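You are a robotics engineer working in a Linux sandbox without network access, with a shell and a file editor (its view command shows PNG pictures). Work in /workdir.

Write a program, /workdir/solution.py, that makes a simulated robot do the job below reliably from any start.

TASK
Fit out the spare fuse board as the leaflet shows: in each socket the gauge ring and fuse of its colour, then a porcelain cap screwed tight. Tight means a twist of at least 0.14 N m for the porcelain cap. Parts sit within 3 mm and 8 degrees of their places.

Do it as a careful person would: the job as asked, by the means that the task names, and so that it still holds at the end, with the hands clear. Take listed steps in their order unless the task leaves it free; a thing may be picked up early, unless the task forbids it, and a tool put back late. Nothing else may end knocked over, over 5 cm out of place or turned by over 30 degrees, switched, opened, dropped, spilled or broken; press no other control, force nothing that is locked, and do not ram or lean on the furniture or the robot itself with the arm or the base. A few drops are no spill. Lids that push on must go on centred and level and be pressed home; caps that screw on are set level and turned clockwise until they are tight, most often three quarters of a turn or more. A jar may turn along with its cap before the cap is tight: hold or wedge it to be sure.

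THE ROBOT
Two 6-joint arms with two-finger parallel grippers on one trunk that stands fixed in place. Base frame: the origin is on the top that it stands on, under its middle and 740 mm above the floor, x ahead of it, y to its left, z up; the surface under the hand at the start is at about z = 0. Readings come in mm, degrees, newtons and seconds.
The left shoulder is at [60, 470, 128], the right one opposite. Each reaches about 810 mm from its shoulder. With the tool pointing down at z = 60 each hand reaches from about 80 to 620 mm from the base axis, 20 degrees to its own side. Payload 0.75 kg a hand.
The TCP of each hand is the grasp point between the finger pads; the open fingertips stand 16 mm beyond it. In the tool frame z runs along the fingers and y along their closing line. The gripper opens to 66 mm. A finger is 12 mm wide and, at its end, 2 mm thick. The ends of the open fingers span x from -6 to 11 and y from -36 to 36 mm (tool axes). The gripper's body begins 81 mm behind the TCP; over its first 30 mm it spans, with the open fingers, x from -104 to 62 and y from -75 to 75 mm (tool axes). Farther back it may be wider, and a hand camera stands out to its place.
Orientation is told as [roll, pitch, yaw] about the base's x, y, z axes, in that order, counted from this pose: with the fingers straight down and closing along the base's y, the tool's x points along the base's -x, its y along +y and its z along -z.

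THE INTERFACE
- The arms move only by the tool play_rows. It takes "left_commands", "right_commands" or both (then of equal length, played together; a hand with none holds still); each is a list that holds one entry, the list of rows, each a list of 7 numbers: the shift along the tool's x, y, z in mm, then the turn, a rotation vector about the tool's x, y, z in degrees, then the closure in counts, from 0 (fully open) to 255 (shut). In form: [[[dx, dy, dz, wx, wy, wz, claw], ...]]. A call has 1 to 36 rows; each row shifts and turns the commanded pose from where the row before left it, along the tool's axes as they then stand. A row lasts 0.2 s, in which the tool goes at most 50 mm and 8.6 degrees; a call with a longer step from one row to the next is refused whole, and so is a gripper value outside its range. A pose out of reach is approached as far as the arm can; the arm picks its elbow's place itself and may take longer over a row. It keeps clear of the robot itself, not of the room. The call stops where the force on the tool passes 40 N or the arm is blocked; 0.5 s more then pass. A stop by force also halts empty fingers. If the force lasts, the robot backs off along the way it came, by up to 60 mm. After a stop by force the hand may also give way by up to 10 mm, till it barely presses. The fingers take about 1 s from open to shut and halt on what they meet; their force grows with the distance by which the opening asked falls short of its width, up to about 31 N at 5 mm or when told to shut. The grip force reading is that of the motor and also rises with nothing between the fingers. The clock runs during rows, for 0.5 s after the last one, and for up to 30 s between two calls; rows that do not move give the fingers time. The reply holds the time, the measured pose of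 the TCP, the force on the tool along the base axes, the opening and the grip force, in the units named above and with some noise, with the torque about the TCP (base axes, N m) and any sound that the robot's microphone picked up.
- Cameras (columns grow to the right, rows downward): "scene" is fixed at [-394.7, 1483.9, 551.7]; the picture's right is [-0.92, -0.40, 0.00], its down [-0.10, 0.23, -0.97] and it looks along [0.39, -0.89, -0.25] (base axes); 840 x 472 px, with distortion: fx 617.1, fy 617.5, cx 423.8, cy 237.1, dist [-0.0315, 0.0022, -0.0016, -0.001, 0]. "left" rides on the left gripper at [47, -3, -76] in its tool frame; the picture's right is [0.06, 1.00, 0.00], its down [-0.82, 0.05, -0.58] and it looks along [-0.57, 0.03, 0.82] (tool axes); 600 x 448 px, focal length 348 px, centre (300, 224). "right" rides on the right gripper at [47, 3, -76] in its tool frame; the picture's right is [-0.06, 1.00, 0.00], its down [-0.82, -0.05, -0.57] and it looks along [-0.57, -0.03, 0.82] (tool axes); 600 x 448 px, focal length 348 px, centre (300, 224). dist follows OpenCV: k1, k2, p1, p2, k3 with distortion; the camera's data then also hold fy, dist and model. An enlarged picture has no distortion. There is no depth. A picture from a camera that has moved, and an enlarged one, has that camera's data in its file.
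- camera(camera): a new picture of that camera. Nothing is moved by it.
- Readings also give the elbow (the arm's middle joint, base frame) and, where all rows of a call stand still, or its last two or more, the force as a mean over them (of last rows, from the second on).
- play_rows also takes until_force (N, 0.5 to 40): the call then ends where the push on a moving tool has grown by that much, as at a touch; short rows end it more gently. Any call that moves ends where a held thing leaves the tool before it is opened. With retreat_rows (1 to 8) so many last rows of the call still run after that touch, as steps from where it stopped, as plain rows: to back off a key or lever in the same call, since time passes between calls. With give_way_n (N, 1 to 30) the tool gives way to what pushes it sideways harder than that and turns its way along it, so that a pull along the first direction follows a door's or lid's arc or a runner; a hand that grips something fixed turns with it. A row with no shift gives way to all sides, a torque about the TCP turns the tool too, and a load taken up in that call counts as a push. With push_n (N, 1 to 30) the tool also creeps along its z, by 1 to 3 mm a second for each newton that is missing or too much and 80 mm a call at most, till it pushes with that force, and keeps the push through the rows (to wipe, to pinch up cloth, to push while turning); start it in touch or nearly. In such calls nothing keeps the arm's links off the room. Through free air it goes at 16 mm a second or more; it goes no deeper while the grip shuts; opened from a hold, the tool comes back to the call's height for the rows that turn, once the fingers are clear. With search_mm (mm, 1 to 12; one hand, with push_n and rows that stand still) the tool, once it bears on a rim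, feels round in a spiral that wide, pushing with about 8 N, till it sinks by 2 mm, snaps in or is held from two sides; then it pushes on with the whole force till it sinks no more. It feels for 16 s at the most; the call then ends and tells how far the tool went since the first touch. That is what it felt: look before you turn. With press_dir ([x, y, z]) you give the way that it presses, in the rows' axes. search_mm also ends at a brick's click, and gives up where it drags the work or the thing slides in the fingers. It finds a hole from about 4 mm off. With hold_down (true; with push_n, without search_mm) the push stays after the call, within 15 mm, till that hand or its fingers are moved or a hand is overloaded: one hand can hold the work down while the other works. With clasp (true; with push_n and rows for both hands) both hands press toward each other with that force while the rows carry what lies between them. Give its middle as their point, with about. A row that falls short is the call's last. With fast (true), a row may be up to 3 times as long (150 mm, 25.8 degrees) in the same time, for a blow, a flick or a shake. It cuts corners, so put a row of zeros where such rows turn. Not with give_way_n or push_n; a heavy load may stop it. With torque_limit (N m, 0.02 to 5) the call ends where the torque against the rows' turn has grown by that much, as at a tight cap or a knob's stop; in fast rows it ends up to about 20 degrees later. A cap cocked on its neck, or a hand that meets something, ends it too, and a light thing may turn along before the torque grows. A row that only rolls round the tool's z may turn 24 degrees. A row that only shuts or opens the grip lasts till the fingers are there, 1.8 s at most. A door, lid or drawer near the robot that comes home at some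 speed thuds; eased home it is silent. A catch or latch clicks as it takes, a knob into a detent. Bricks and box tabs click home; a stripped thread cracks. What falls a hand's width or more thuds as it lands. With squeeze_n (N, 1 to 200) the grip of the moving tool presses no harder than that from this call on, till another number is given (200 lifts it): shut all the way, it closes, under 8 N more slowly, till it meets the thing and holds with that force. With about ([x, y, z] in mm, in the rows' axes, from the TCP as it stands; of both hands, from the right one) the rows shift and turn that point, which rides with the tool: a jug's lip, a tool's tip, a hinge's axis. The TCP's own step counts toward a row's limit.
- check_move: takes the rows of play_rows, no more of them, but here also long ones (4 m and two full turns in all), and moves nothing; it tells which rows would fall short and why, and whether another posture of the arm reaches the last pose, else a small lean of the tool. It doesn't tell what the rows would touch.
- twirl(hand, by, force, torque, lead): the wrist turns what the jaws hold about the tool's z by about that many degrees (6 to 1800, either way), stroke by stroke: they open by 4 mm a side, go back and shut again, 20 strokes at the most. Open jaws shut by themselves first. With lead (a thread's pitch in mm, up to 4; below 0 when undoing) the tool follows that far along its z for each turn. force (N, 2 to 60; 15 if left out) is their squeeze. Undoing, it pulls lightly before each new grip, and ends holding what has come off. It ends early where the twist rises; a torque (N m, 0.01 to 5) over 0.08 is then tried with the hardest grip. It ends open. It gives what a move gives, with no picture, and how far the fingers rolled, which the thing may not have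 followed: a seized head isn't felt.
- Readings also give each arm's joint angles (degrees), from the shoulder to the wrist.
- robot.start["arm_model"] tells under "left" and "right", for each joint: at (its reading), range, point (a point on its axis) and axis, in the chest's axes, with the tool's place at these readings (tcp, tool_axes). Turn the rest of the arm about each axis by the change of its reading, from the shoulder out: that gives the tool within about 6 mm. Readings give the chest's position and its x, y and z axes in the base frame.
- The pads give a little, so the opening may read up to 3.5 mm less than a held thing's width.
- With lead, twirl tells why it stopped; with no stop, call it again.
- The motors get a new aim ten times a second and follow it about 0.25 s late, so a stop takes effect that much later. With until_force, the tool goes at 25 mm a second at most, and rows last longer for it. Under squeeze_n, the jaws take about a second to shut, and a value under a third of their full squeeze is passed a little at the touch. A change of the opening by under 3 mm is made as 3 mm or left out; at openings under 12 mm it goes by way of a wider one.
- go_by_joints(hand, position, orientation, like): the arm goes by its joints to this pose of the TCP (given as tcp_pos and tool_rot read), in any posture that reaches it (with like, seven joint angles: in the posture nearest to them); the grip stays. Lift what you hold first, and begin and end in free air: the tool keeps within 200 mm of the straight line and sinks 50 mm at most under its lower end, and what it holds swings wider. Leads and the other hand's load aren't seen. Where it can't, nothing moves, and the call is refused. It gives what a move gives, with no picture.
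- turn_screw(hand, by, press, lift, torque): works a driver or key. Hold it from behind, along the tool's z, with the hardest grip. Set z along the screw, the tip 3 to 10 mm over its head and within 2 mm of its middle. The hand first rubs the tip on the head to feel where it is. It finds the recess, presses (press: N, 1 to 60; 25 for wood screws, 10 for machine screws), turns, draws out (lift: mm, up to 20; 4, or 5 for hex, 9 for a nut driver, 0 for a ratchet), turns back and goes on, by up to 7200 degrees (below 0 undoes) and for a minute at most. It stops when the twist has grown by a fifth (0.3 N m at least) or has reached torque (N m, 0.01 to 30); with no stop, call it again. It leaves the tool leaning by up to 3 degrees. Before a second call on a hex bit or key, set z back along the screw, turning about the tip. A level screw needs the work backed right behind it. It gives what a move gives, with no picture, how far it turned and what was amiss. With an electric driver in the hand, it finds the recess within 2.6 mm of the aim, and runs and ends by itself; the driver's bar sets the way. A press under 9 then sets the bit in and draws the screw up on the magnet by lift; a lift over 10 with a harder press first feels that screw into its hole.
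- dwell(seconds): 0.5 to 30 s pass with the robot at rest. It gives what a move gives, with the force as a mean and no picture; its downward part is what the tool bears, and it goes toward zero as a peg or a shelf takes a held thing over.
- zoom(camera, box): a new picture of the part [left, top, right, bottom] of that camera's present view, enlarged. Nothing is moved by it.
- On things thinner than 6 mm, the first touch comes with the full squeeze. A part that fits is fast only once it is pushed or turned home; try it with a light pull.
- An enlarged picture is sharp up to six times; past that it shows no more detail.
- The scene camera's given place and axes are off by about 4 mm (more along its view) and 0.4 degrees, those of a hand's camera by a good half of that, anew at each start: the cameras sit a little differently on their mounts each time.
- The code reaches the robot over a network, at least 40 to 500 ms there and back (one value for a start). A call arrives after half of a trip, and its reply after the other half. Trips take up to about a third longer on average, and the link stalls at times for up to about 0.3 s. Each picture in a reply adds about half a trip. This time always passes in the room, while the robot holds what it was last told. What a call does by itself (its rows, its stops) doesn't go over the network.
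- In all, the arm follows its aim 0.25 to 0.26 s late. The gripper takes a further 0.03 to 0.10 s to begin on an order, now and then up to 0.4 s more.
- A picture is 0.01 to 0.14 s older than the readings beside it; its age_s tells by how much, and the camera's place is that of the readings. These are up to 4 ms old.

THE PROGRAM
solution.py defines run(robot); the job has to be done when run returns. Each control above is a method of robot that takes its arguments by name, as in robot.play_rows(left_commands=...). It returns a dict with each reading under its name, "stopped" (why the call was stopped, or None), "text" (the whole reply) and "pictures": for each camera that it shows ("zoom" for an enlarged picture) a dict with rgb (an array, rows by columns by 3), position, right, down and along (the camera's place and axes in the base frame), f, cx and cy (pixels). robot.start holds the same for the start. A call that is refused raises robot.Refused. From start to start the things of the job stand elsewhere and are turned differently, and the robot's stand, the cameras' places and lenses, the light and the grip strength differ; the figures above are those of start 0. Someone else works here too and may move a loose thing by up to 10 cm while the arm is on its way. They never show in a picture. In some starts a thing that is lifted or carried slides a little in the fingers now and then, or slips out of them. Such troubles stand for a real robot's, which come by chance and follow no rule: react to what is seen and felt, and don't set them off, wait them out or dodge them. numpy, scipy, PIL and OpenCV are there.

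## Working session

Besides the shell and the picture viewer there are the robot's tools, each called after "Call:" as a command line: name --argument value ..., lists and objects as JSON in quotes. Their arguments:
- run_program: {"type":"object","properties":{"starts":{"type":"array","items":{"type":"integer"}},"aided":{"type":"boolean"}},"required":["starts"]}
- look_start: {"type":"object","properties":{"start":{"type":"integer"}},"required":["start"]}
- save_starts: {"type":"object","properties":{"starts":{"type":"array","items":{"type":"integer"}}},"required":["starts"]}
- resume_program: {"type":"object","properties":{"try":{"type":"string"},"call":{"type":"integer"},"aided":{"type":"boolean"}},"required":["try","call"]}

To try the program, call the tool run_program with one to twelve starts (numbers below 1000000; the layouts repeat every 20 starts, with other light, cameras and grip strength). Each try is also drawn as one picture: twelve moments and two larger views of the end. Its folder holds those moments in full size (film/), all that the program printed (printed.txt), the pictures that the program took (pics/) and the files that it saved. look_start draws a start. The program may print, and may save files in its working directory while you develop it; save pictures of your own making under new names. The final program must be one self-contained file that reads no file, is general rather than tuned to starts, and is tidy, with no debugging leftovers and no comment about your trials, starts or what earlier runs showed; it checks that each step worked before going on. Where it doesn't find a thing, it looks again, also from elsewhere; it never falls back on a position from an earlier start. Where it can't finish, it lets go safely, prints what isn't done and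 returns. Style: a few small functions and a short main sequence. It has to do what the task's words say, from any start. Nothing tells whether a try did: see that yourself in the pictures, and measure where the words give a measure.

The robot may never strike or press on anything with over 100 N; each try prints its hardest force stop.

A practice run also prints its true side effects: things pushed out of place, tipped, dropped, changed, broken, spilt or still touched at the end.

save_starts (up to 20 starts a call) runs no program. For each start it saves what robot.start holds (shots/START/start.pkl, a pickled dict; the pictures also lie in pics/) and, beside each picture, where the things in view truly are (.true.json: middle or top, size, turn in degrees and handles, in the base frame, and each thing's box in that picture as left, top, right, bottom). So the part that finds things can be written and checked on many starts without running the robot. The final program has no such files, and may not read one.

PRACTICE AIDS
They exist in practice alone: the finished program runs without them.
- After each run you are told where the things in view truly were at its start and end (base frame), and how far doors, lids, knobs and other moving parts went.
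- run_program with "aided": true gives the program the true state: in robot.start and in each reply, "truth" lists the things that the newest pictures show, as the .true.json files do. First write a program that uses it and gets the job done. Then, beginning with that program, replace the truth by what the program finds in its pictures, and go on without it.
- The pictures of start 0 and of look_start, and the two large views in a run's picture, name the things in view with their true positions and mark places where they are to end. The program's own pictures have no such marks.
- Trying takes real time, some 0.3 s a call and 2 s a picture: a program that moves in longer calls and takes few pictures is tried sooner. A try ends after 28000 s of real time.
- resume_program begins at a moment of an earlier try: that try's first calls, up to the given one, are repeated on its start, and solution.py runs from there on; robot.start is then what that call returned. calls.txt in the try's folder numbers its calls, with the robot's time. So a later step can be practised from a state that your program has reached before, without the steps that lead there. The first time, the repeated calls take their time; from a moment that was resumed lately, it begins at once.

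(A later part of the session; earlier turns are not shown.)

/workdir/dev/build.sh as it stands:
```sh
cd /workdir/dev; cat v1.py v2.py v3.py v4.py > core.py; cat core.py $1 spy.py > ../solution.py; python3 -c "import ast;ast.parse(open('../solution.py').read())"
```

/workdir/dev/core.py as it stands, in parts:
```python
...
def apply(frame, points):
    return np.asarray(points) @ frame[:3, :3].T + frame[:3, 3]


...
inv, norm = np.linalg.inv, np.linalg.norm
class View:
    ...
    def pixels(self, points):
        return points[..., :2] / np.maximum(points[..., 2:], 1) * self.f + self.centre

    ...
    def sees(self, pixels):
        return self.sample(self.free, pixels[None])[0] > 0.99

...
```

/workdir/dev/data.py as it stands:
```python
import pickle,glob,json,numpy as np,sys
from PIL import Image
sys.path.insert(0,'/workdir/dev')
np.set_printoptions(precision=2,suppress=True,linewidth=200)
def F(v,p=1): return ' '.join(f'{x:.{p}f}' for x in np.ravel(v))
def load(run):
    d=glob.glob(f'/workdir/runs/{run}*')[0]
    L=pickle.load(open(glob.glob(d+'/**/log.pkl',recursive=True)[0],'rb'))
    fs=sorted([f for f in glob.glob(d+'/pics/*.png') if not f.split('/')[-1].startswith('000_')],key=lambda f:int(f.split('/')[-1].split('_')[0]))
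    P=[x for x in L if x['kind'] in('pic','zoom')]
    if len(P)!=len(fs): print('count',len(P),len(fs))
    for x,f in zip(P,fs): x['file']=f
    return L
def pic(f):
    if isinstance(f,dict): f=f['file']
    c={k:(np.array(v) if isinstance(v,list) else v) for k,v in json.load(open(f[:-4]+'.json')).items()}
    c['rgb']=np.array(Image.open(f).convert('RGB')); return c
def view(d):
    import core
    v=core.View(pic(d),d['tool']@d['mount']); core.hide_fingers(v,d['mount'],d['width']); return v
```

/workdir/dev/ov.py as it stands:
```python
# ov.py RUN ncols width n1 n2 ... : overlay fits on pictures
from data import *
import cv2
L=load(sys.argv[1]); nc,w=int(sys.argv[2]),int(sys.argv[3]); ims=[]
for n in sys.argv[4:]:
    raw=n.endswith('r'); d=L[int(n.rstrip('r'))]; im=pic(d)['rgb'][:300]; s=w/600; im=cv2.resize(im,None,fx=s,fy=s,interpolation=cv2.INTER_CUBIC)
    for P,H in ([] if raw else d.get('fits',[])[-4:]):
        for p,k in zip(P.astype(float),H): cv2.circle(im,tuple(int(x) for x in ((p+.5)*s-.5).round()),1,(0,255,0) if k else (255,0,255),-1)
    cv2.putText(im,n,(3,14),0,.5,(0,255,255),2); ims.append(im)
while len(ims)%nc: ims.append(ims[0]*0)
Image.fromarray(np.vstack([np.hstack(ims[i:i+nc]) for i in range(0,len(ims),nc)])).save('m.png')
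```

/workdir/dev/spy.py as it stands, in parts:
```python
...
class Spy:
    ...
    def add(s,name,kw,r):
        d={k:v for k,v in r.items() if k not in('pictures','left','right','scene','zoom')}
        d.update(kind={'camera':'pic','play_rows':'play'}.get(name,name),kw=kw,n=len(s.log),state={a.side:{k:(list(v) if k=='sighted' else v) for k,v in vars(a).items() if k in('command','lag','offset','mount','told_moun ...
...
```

View /workdir/dev/m.png

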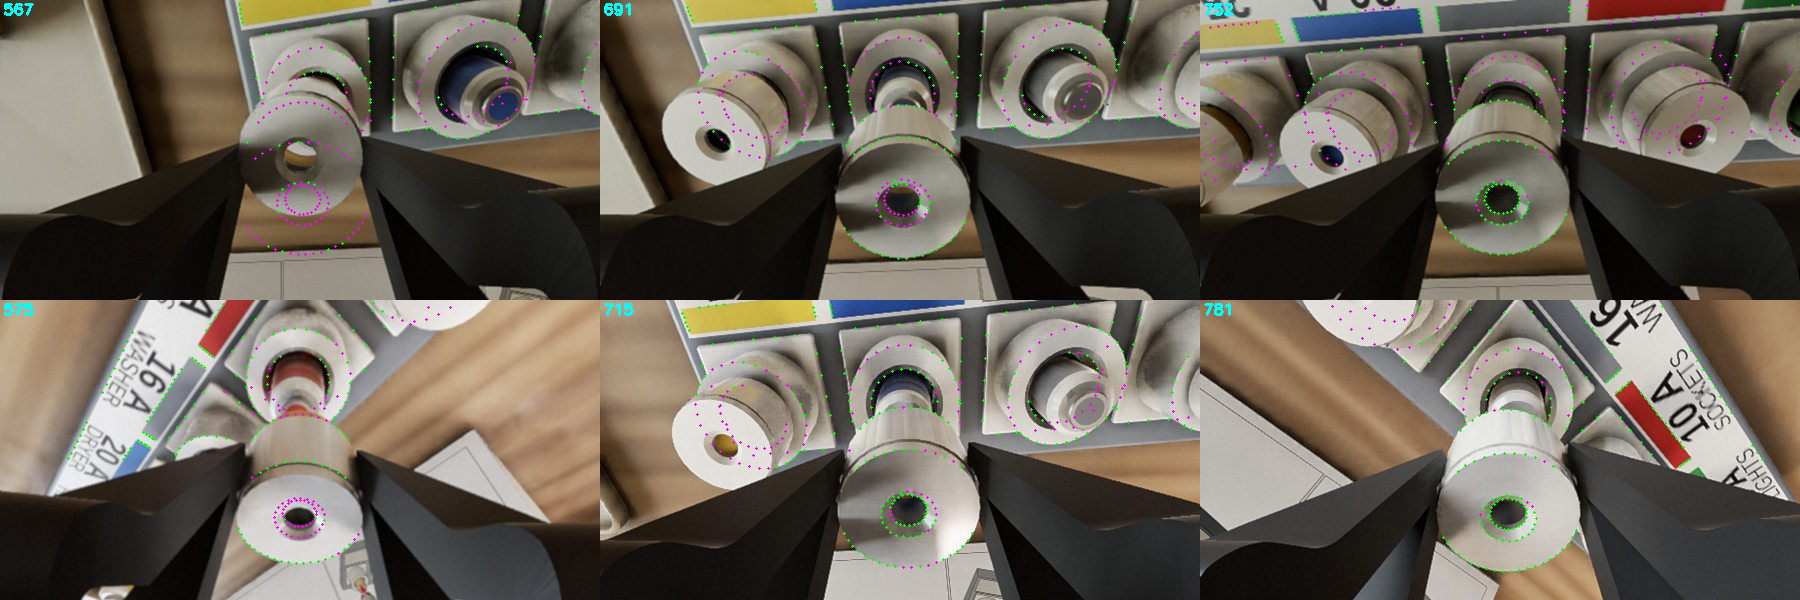

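```bash
cd /workdir/dev; python3 - <<'E'
from data import *
from core import *
for s,n in ((4,420),(5,454),(8,361)):
    L=load(f'015_start{s}'); seen=set()
    for d in L[n:]:
        for t in d.get('truth') or []:
            k=(*t['centre'],t['tilt'])
            if t['name']=='porcelain cap' and t['centre'][2]<30 and t['tilt']>3 and k not in seen: seen.add(k); print(s,d['n'],k)
print('held: true tilt, true z - est z')
for s in (0,1,4,5,6,7,8,9):
    L=load(f'015_start{s}'); o=[]
    for d in L:
        for x in d.get('said',[]):
            w=x.split()
            if w[0]=='=====': kind=w[2]
            if w[0]=='held':
                T=[t for t in d['truth'] if kind in t['name'] and 'tray' not in t['name'] and 'board' not in t['name']]
                if T: t=min(T,key=lambda t:norm(t['centre']-apply(d['tool'],[0,0,18]))); o.append(f"{kind[0]}{t['tilt']:.0f}")
    print(s,*o)
L=load('015_start6')
for n in (654,661): print(n,[(t['centre'],t['box']) for t in L[n]['truth'] if t['name']=='porcelain cap'])
E
python3 ov.py 015_start6 3 600 654 661 669
```

```text
8 361 (298.0, 61.0, 19.0, 180)
held: true tilt, true z - est z
0 r1 r1 r1 r1 r0 r1 r1 r1 f1 f1 f1 f0 f1 f0 f1 c1 c1 c1 c1 c1 c1 c1
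1 r1 r1 r1 r1 r0 r1 r1 r1 f1 f1 f1 f1 f1 f0 f2 c1 c1 c1 c1 c1 c0 c0
4 r0 r1 r0 r1 r1 r1 r1 r0 f1 f1 f1 f0 f1 f2 c0 c1 c1 c0 c1 c0
5 r1 r0 r1 r1 r1 r1 r1 r1 f1 f1 f1 f1 f1 f1 f1 c0 c1 c1 c6 c3 c1 c4 c1 c1
6 r0 r1 r0 r1 r0 r1 r1 f0 f0 f1 f2 f1 f1 c1 c1 c1 c1 c1 c0
7 r0 r1 r0 r1 r1 r1 f1 f0 f1 f1 f1 c1 c1 c0 c1 c1 c0 c1 c0
8 r0 r1 r1 r1 r0 r1 f1 f1 f1 f1 f1 c1 c180 c2 c1 c1 c1 c0 c1
9 r0 r0 r1 r1 r0 r0 r3 r1 f0 f1 f1 f1 f1 f2 f1 c1 c1 c2 c1 c0 c2 c1Traceback (most recent call last):
  File "<stdin>", line 21, in <module>
KeyError: 'box'
```

View /workdir/dev/m.png

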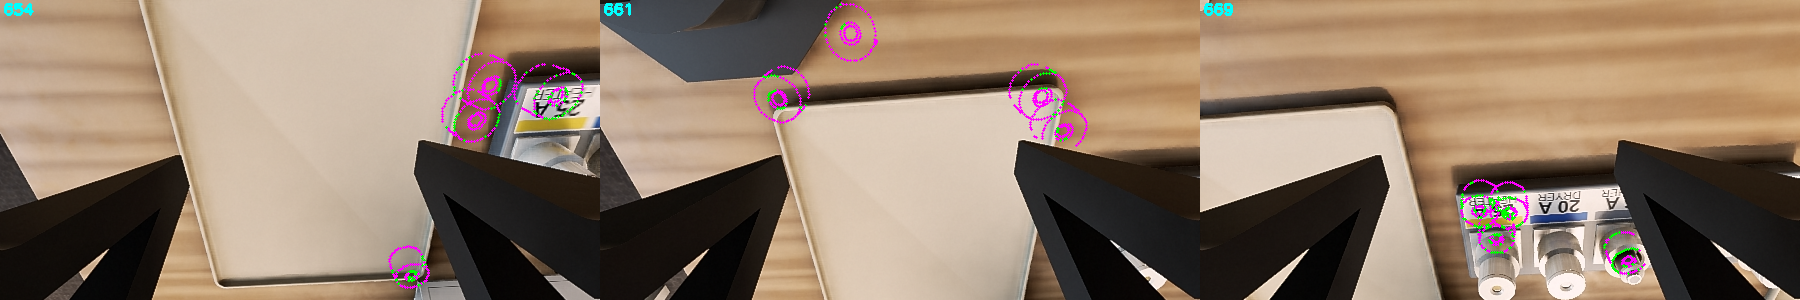

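```bash
cd /workdir/dev
python3 - <<'E'
from data import *
from core import *
for s in (0,1,4,5,6,7,8,9):
    L=load(f'015_start{s}'); T0=json.load(open(f'../shots/{s}/pics/000_scene.true.json'))['things']+L[0]['truth']; seen=set()
    for d in L:
        for t in d.get('truth') or []:
            c=np.array(t['centre']); same=[u for u in T0 if u['name']==t['name']]
            if same and c[2]<34 and abs(c[1])>130 and t['foot_top_z'][0]<9 and min(norm((c-u['centre'])[:2]) for u in same)>8 and (t['name'],*(c//10)) not in seen: seen.add((t['name'],*(c//10))); print(s,d['n'],t['name'],c)
L=load('015_start8'); ims=[]
for d in L[361:]:
    if d['kind']=='pic' and 'tool' in d:
        v=view(d); p=apply(inv(v.frame),[304,64,19]); u=v.pixels(p)
        if p[2]>0 and v.sees(u+np.array([[0,0],[25,0],[-25,0],[0,-20],[0,25]])).all():
            r=int(35*v.f/p[2]); ims.append(cv2.resize(cv2.getRectSubPix(pic(d)['rgb'],(2*r,2*r),tuple(u)),(300,300),interpolation=cv2.INTER_CUBIC)); print(d['n'],end=' ')
ims.append(cv2.resize(pic(L[361])['rgb'],(400,300)))
Image.fromarray(np.hstack(ims[:4]+ims[-1:])).save('m.png')
E
```

```text
4 419 porcelain cap [ 423. -287.   24.]
5 452 porcelain cap [ 391. -339.   24.]
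5 689 porcelain cap [ 389. -339.   24.]
7 5 porcelain cap [ 425. -222.   24.]
8 51 gauge ring [385. 381.  12.]
9 442 porcelain cap [ 353. -415.   24.]
9 442 porcelain cap [ 422. -470.   24.]
361 391 394 597 599 
```

View /workdir/dev/m.png

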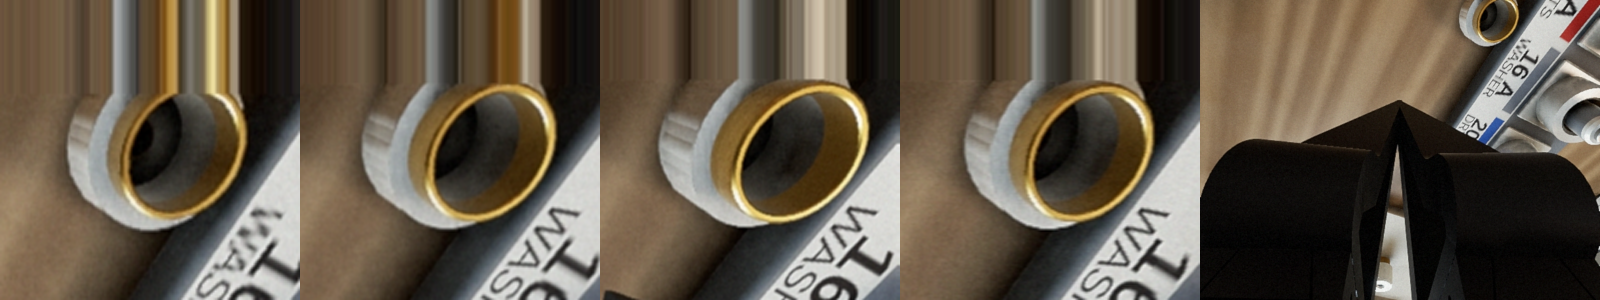

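```bash
cd /workdir/dev && ls && wc -l v1.py v2.py v3.py v4.py spy.py build.sh
```

```text
a1.py
a10.py
a11.py
a12.py
a13.py
a14.py
a15.py
a16.py
a17.py
a18.py
a19.py
a2.py
a3.py
a4.py
a5.py
a6.py
a7.py
a8.py
a9.py
build.sh
core.py
data.py
lay.py
lib0.py
m.png
m1.png
m_left0.png
m_left1.png
m_right0.png
m_right1.png
m_scene0.png
m_scene1.png
mont.py
ov.py
plot.py
said.py
show.py
spy.py
t1.py
t2.py
t3.py
t4.py
t5.py
t6.py
t7.py
tr.py
v1.py
v2.py
v3.py
v4.py
  186 v1.py
  164 v2.py
  106 v3.py
  231 v4.py
   26 spy.py
    1 build.sh
  714 total
```

```bash
cd /workdir/dev && cat v1.py v2.py
```

```text
import cv2
import numpy as np
from scipy.optimize import least_squares
from scipy.spatial.transform import Rotation

UP = np.array([0.0, 0.0, 1.0])
PITCH, SOCKET_TOP, LABEL_TOP = 62.0, 54.0, 24.6
COLOURS = ("green", "red", "grey", "blue", "yellow")
HUES = {"green": 132, "red": 358, "blue": 217, "yellow": 46}


class Mishap(Exception):
    """A step went wrong and is worth another try."""


def turn(vector):
    return Rotation.from_rotvec(vector, degrees=True).as_matrix()


def angles(matrix):
    return Rotation.from_matrix(matrix).as_rotvec(degrees=True)


def pose(place=(0, 0, 0), axes=np.eye(3)):
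    out = np.eye(4)
    out[:3, :3], out[:3, 3] = axes, place
    return out


def apply(frame, points):
    return np.asarray(points) @ frame[:3, :3].T + frame[:3, 3]


def unit(vectors):
    return vectors / (np.linalg.norm(vectors, axis=-1, keepdims=True) + 1e-9)


inv, norm = np.linalg.inv, np.linalg.norm


class View:
    def __init__(self, picture, frame=None):
        self.rgb = cv2.GaussianBlur(picture["rgb"].astype(np.float32), (0, 0), 0.8)
        self.f, self.centre = picture["f"], np.array([picture["cx"], picture["cy"]]) - 0.5
        self.read = pose(picture["position"], turn(angles(np.c_[picture["right"], picture["down"], picture["along"]])))
        self.frame = self.read if frame is None else frame
        self.free = np.zeros(self.rgb.shape[:2], np.float32)
        self.free[3:-3, 3:-3] = 1

    def pixels(self, points):
        return points[..., :2] / np.maximum(points[..., 2:], 1) * self.f + self.centre

    def sample(self, image, pixels):
        pixels = pixels.astype(np.float32)
        return cv2.remap(image, pixels[..., 0], pixels[..., 1], cv2.INTER_LINEAR)

    def sees(self, pixels):
        return self.sample(self.free, pixels[None])[0] > 0.99

    def hide(self, polygon):
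        polygon = [np.clip(polygon, -9999, 9999).round().astype(np.int32)]
        cv2.fillPoly(self.free, polygon, 0)
        cv2.polylines(self.free, polygon, True, 0, 8)


def find_edges(view, pixels, normals, signs, reach):
    """Offset along each normal to the best edge near by, and that edge's strength."""
    steps = np.arange(-reach - 1.5, reach + 1.6, 0.5)
    strip = view.sample(view.rgb, pixels[:, None] + normals[:, None] * steps[:, None])
    fall = (strip[:, :-4] - strip[:, 4:]) / 2
    white = strip.min(2)
    strength = np.where(signs[:, None] == 0, norm(fall, axis=2), signs[:, None] * (white[:, :-4] - white[:, 4:]) / 2)
    before, middle, after = strength[:, :-2], strength[:, 1:-1], strength[:, 2:]
    peaks = np.where((middle >= before) & (middle > after), np.maximum(middle, 0), 0)
    best = np.arange(len(pixels)), (np.sqrt(peaks) * np.exp(-0.5 * (steps[3:-3] / reach) ** 2)).argmax(1)
    shift = 0.25 * (before[best] - after[best]) / np.minimum(before[best] - 2 * middle[best] + after[best], -1e-3)
    return steps[3:-3][best[1]] + np.clip(shift, -0.25, 0.25), peaks[best]


def fit(view, outline, guess, slack, reaches, faint=6):
    """Pose in the camera that lays an outline on the picture's edges; and which edges agree."""
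    seen, spread = guess, 0.0
    for reach in reaches:
        points, tangents, signs = outline(inv(seen)[:3, 3])
        keep = view.sees(view.pixels(apply(seen, points)))
        if keep.sum() < 12:
            return seen, np.zeros(1, bool)
        points, tangents, signs = points[keep], tangents[keep], signs[keep]
        pixels = view.pixels(apply(seen, points))
        normals = unit(view.pixels(apply(seen, points + 0.1 * tangents)) - pixels)[:, ::-1] * [-1, 1]
        offsets, strength = find_edges(view, pixels, normals, signs, reach)
        found = pixels + normals * offsets[:, None]
        for _ in range(5):
            at = apply(seen, points)
            miss = ((found - view.pixels(at)) * normals).sum(1) - spread * signs
            pull = np.c_[normals, -(normals * at[:, :2]).sum(1) / at[:, 2]] * view.f / at[:, 2:] @ seen[:3, :3]
            slope = np.c_[pull, np.radians(np.cross(points, pull)), signs]
            weight = np.clip(strength / faint - 0.5, 0, 1) / (1 + (miss / (0.4 * reach)) ** 2) ** 2
            away = inv(seen) @ guess
            stiff = (0.5 * reach / np.r_[slack, 0.1 * reach ** -0.5]) ** 2
            step = np.linalg.solve(slope.T * weight @ slope + np.diag(stiff),
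                                   slope.T @ (weight * miss) + stiff * np.r_[away[:3, 3], angles(away[:3, :3]), -spread])
            seen, spread = seen @ pose(step[:3], turn(step[3:6])), spread + step[6]
        hits = (strength > faint) & (np.abs(miss) < 0.5 * reach)
    view.dbg = (pixels, found, hits, miss); trace(view)  #D
    return seen, hits


def circle(radius, height, count=48):
    """Points, tangents and outward directions of a level circle."""
    around = np.arange(count) * 2 * np.pi / count
    out = np.c_[np.cos(around), np.sin(around), np.zeros(count)]
    return out * radius + height * UP, np.cross(UP, out), out


def socket_place(index, height=SOCKET_TOP):
    return np.array([0, (2 - index) * PITCH, height])


def board_outline(eye):
    """Edges of the label, its colour bars and the sockets; white lies left of each tangent."""
    edges = []

    def line(start, end, count, height=LABEL_TOP):
        start, end = np.array([*start, height]), np.array([*end, height])
        edges.append(np.c_[start + np.linspace(0.15, 0.85, count)[:, None] * (end - start), np.tile(unit(end - start), (count, 1))])

    for index in range(5):
        centre = socket_place(index, 0)
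        low, high = centre[1] - 27.4, centre[1] + 27.4
        line((-39.2, low), (-39.2, high), 12)
        line((-39.2, high), (-29.9, high), 5)
        line((-29.9, low), (-39.2, low), 5)
        line((-64.0, high), (-64.0, low), 8)
        corners = centre[:2] + 25.7 * np.array([(-1, -1), (1, -1), (1, 1), (-1, 1)])
        for side in range(4):
            line(corners[side - 1], corners[side], 5, 27.7)
        points, tangents, _ = circle(21.7, SOCKET_TOP, 32)
        edges.append(np.c_[points + centre, tangents])
        points, tangents, out = circle(13.2, SOCKET_TOP - 2, 24)
        sight = eye - centre - points
        edges.append(np.c_[points + centre, -tangents][(out * sight).sum(1) < 0.3 * sight[:, 2]])
    line((-64.0, -156), (-39.2, -156), 6)
    line((-39.2, 156), (-64.0, 156), 6)
    edges = np.vstack(edges)
    return edges[:, :3], edges[:, 3:], np.ones(len(edges))


def likeness(rgb, colour, pale=0.3):
    """How much each pixel has this colour, from 0 to 1."""
    hue, saturation, value = cv2.split(cv2.cvtColor(rgb, cv2.COLOR_RGB2HSV))
    if colour == "white":
        return np.clip((rgb.min(2) - 110) / 60, 0, 1) * np.clip((0.25 - saturation) / 0.1, 0, 1)
    width = {"green": 45, "red": 16, "blue": 25, "yellow": 15}[colour]
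    near = np.clip(2 - 2 * np.abs((hue - HUES[colour] + 180) % 360 - 180) / width, 0, 1)
    return near * np.clip(2 * (saturation / pale - 1), 0, 1) * np.clip((value - 35) / 25, 0, 1)


def plan(view, frame, size, step):
    """The picture laid onto a frame's xy plane, where it is seen, and the points of that grid."""
    grid = np.mgrid[-size[0]:size[0] + 0.1:step, -size[1]:size[1] + 0.1:step, 0:1][..., 0].transpose(1, 2, 0)
    pixels = view.pixels(apply(inv(view.frame) @ frame, grid))
    return view.sample(view.rgb, pixels), view.sample(view.free, pixels), apply(frame, grid)


def spot_board(view, near, reach, yaws):
    """Rough pose of the board from its row of colour bars on white."""
    best = (0, None)
    for yaw in yaws:
        frame = near @ pose(LABEL_TOP * UP, turn(yaw * UP))
        rgb, free, grid = plan(view, frame, (reach + 70, reach + 160), 2)
        white = cv2.blur(likeness(rgb, "white") * free, (31, 11))
        score = 0
        for colour in HUES:
            like = likeness(rgb, colour) * free
            bar = np.maximum(cv2.blur(like, (27, 5)) - cv2.blur(like, (35, 17)), 0)
            shift = (COLOURS.index(colour) - 2) * 31
            score = score + np.roll(bar, (17, shift), (0, 1)) * np.minimum(0.5 + np.roll(white, (26, shift), (0, 1)), 0.8)
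        score, grid = score[35:-35, 80:-80], grid[35:-35, 80:-80]
        if score.max() > best[0]:
            best = score.max(), pose(grid.reshape(-1, 3)[score.argmax()] - LABEL_TOP * frame[:3, 2], frame[:3, :3])
    return best
def trace(view): pass  #D
def say(*a): pass  #D
def keep(**a): pass  #D
def F(v,p=1): return ' '.join(f'{x:.{p}f}' for x in np.ravel(v))  #D


DOWN = np.diag([-1.0, 1.0, -1.0])
JOINTS = [0, 1, 3, 4, 5, 6]
TIP, REACH = 16.1, 594.0


def tool_at(tips, yaw, lean=0.0):
    """Tool pose with the fingertips at a point, the camera facing along yaw and the fingers leaning that way."""
    return pose(tips, turn(yaw * UP) @ turn([0, -lean, 0]) @ DOWN) @ pose(-TIP * UP)


def raised(frame, height):
    return pose(height * UP) @ frame


class Arm:
    """One arm: its kinematics, the errors of its readings, and moves that allow for friction."""

    def __init__(self, robot, side):
        self.robot, self.side, self.sign = robot, side, 1 if side == "left" else -1
        model, chest = robot.start["arm_model"][side], np.array(robot.start["chest position"])
        self.zero, self.axes = np.array(model["at"])[JOINTS], unit(np.array(model["axis"])[JOINTS])
        self.pivots = np.array(model["point"])[JOINTS] + chest
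        self.rest = pose(model["tcp"] + chest, turn(angles(np.transpose(model["tool_axes"]))))
        self.q, self.claw = self.zero, 0
        self.offset, self.lag = np.zeros(6), np.zeros(6)
        self.note(robot.start)
        self.command = self.forward(self.q)
        self.mount = self.told_mount = inv(self.command) @ View(robot.start["pictures"][side]).read
        self.wrist = apply(inv(self.rest), self.pivots[4])
        self.board, self.sighted = None, []

    def chain(self, q):
        frames = [np.eye(4)]
        for swing, pivot in zip(turn(self.axes * (q - self.zero)[:, None]), self.pivots):
            frames.append(frames[-1] @ pose(pivot - swing @ pivot, swing))
        return frames

    def forward(self, q):
        return self.chain(q)[-1] @ self.rest

    def jacobian(self, q):
        frames = self.chain(q)
        axes = np.array([frame[:3, :3] @ axis for frame, axis in zip(frames, self.axes)])
        levers = (frames[-1] @ self.rest)[:3, 3] - [apply(frame, pivot) for frame, pivot in zip(frames, self.pivots)]
        return np.c_[np.radians(np.cross(axes, levers)), axes].T

    def joints(self, goal, q):
        for _ in range(40):
            now = self.forward(q)
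            error = np.r_[goal[:3, 3] - now[:3, 3], angles(goal[:3, :3] @ now[:3, :3].T)]
            if np.abs(error).max() < 0.005:
                break
            step = np.linalg.lstsq(self.jacobian(q), error, rcond=1e-3)[0]
            q = q + step * min(1, 15 / (np.abs(step).max() + 1e-9))
            q[2] = max(q[2], 18)
        return q

    @property
    def tool(self):
        return self.forward(self.q + self.offset)

    def bearing(self, point):
        away = point[:2] - self.pivots[1, :2]
        return np.degrees(np.arctan2(away[1], away[0]))

    def stretch(self, goal):
        return norm(apply(goal, self.wrist) - self.pivots[1])

    def lean_for(self, tips):
        """The least lean with which the fingertips get to a point."""
        return next((lean for lean in range(60) if self.stretch(tool_at(tips, self.bearing(tips), lean)) < REACH - 6), 60)

    def within_reach(self, goal):
        """The pose, leaned about the fingertips as far as its distance demands."""
        tips = apply(goal, TIP * UP)
        swing = turn(turn(self.bearing(tips) * UP) @ [0, -0.5, 0])
        for _ in range(100):
            if self.stretch(goal) < REACH:
                return goal
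            goal = pose(tips - swing @ tips, swing) @ goal
        raise Mishap("a place is out of reach")

    def note(self, reply):
        axes = Rotation.from_euler("xyz", reply[self.side + "_tool_rot"], degrees=True).as_matrix() @ DOWN
        self.q = self.joints(pose(reply[self.side + "_tcp_pos"], axes), np.array(reply[self.side + "_joint angles"])[JOINTS])
        self.width = reply[self.side + "_grip_width"]
        return reply

    def play(self, poses, **options):
        rows = []
        for goal in poses:
            step = inv(self.command) @ goal
            rows.append([*step[:3, 3].tolist(), *angles(step[:3, :3]).tolist(), self.claw])
            self.command = goal
        for first in range(0, len(rows), 36):
            reply = self.note(self.robot.play_rows(**{self.side + "_commands": [rows[first:first + 36]]}, **options))
            if reply["stopped"]:
                self.command = self.forward(self.q + self.lag)
                break
        return reply

    def move(self, *goals, speed=30.0, ease=True, **options):
        """Go through true tool poses in straight lines, leading each joint by its friction."""
        q, last, poses = self.q, self.command, []
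        for goal in map(self.within_reach, goals):
            aim = self.joints(goal, q + self.offset) - self.offset
            sag = 0.0033 * norm(goal[:2, 3] - self.pivots[1, :2])
            lead = np.where(aim > q, [0.1, 0.1, 0.4, 0.1, 0.2, 0.2], [-0.1, 0.1 - sag, -0.2, -0.1, -0.2, -0.2])
            self.lag, q = np.where(np.abs(aim - q) > [0.03, 0.1, 0.1, 0.1, 0.1, 0.3], lead, self.lag), aim
            end = self.forward(aim + self.lag)
            shift, swing = end[:3, 3] - last[:3, 3], angles(end[:3, :3] @ last[:3, :3].T)
            rows = max(norm(shift) / speed, norm(swing) / 8)
            shares = np.linspace(0, 1, int(1.5 * rows + 1 if ease else rows) + 2)[1:]
            for share in shares ** 2 * (3 - 2 * shares) if ease else shares:
                poses.append(pose(last[:3, 3] + share * shift, turn(share * swing) @ last[:3, :3]))
            last = end
        reply = self.play(poses, **options)
        if ease and not reply["stopped"]:
            self.command = self.forward(0.3 * q + 0.7 * self.q + self.lag)
        return reply

    def descend(self, point, place, guided=0.0):
        """Ease a point of the tool down to a place, steering it but for the last, guided stretch; gives the height left."""
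        pressed, limit = 0.0, max(5, (norm((place - self.pivots[1])[:2]) / 170) ** 2)
        for count in range(30):
            miss, left = (place - apply(self.tool, point)) * [1, 1, 0], apply(self.tool, point)[2] - place[2]
            if left < 0.6 or pressed > limit:
                break
            if left < guided:
                miss, step = 0 * miss, min(left + 1, 3.5)
            else:
                step = np.clip((left - guided) / 2, 2, 12) * (norm(miss) < 0.6 + 0.2 * (left - guided) or count > 10)
            fine, wrist = np.clip(miss, -1, 1), apply(self.command, self.wrist)
            swing = turn(0.16 * np.cross(fine, UP))
            if self.play([pose(wrist - swing @ wrist + 0.9 * (miss - fine) - step * UP, swing) @ self.command])["stopped"]:
                return left
            pressed = max(0, pressed + step - 2 * max(0, left + place[2] - apply(self.tool, point)[2]))
            keep(err=apply(self.tool, point) - place, pressed=pressed)  #D
        say("descend", count, F(apply(self.tool, point) - place), F(pressed))  #D
        if pressed > 2:
            self.play([raised(self.command, pressed)])
        return left

    def grip(self, width, **options):
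        self.claw = float(np.clip(255 * (1 - width / 66), 0, 255))
        return self.play([self.command] * 2, **options)

    def look(self, box=None):
        """A picture taken once the arm has come to rest."""
        for _ in range(4):
            if box is None:
                view = View(self.robot.camera(camera=self.side)["pictures"][self.side])
            else:
                view = View(self.robot.zoom(camera=self.side, box=box)["pictures"]["zoom"])
            before, self.q = self.tool, self.joints(view.read @ inv(self.told_mount), self.q)
            if norm((self.tool - before)[:3, 3]) < 0.7:
                break
            say("moving", F(norm((self.tool - before)[:3, 3])))  #D
        view.frame = self.tool @ self.mount
        keep(tool=self.tool, mount=self.mount, width=self.width, board=self.board, q=self.q, offset=self.offset)  #D
        hide_fingers(view, self.mount, self.width)
        return view
```

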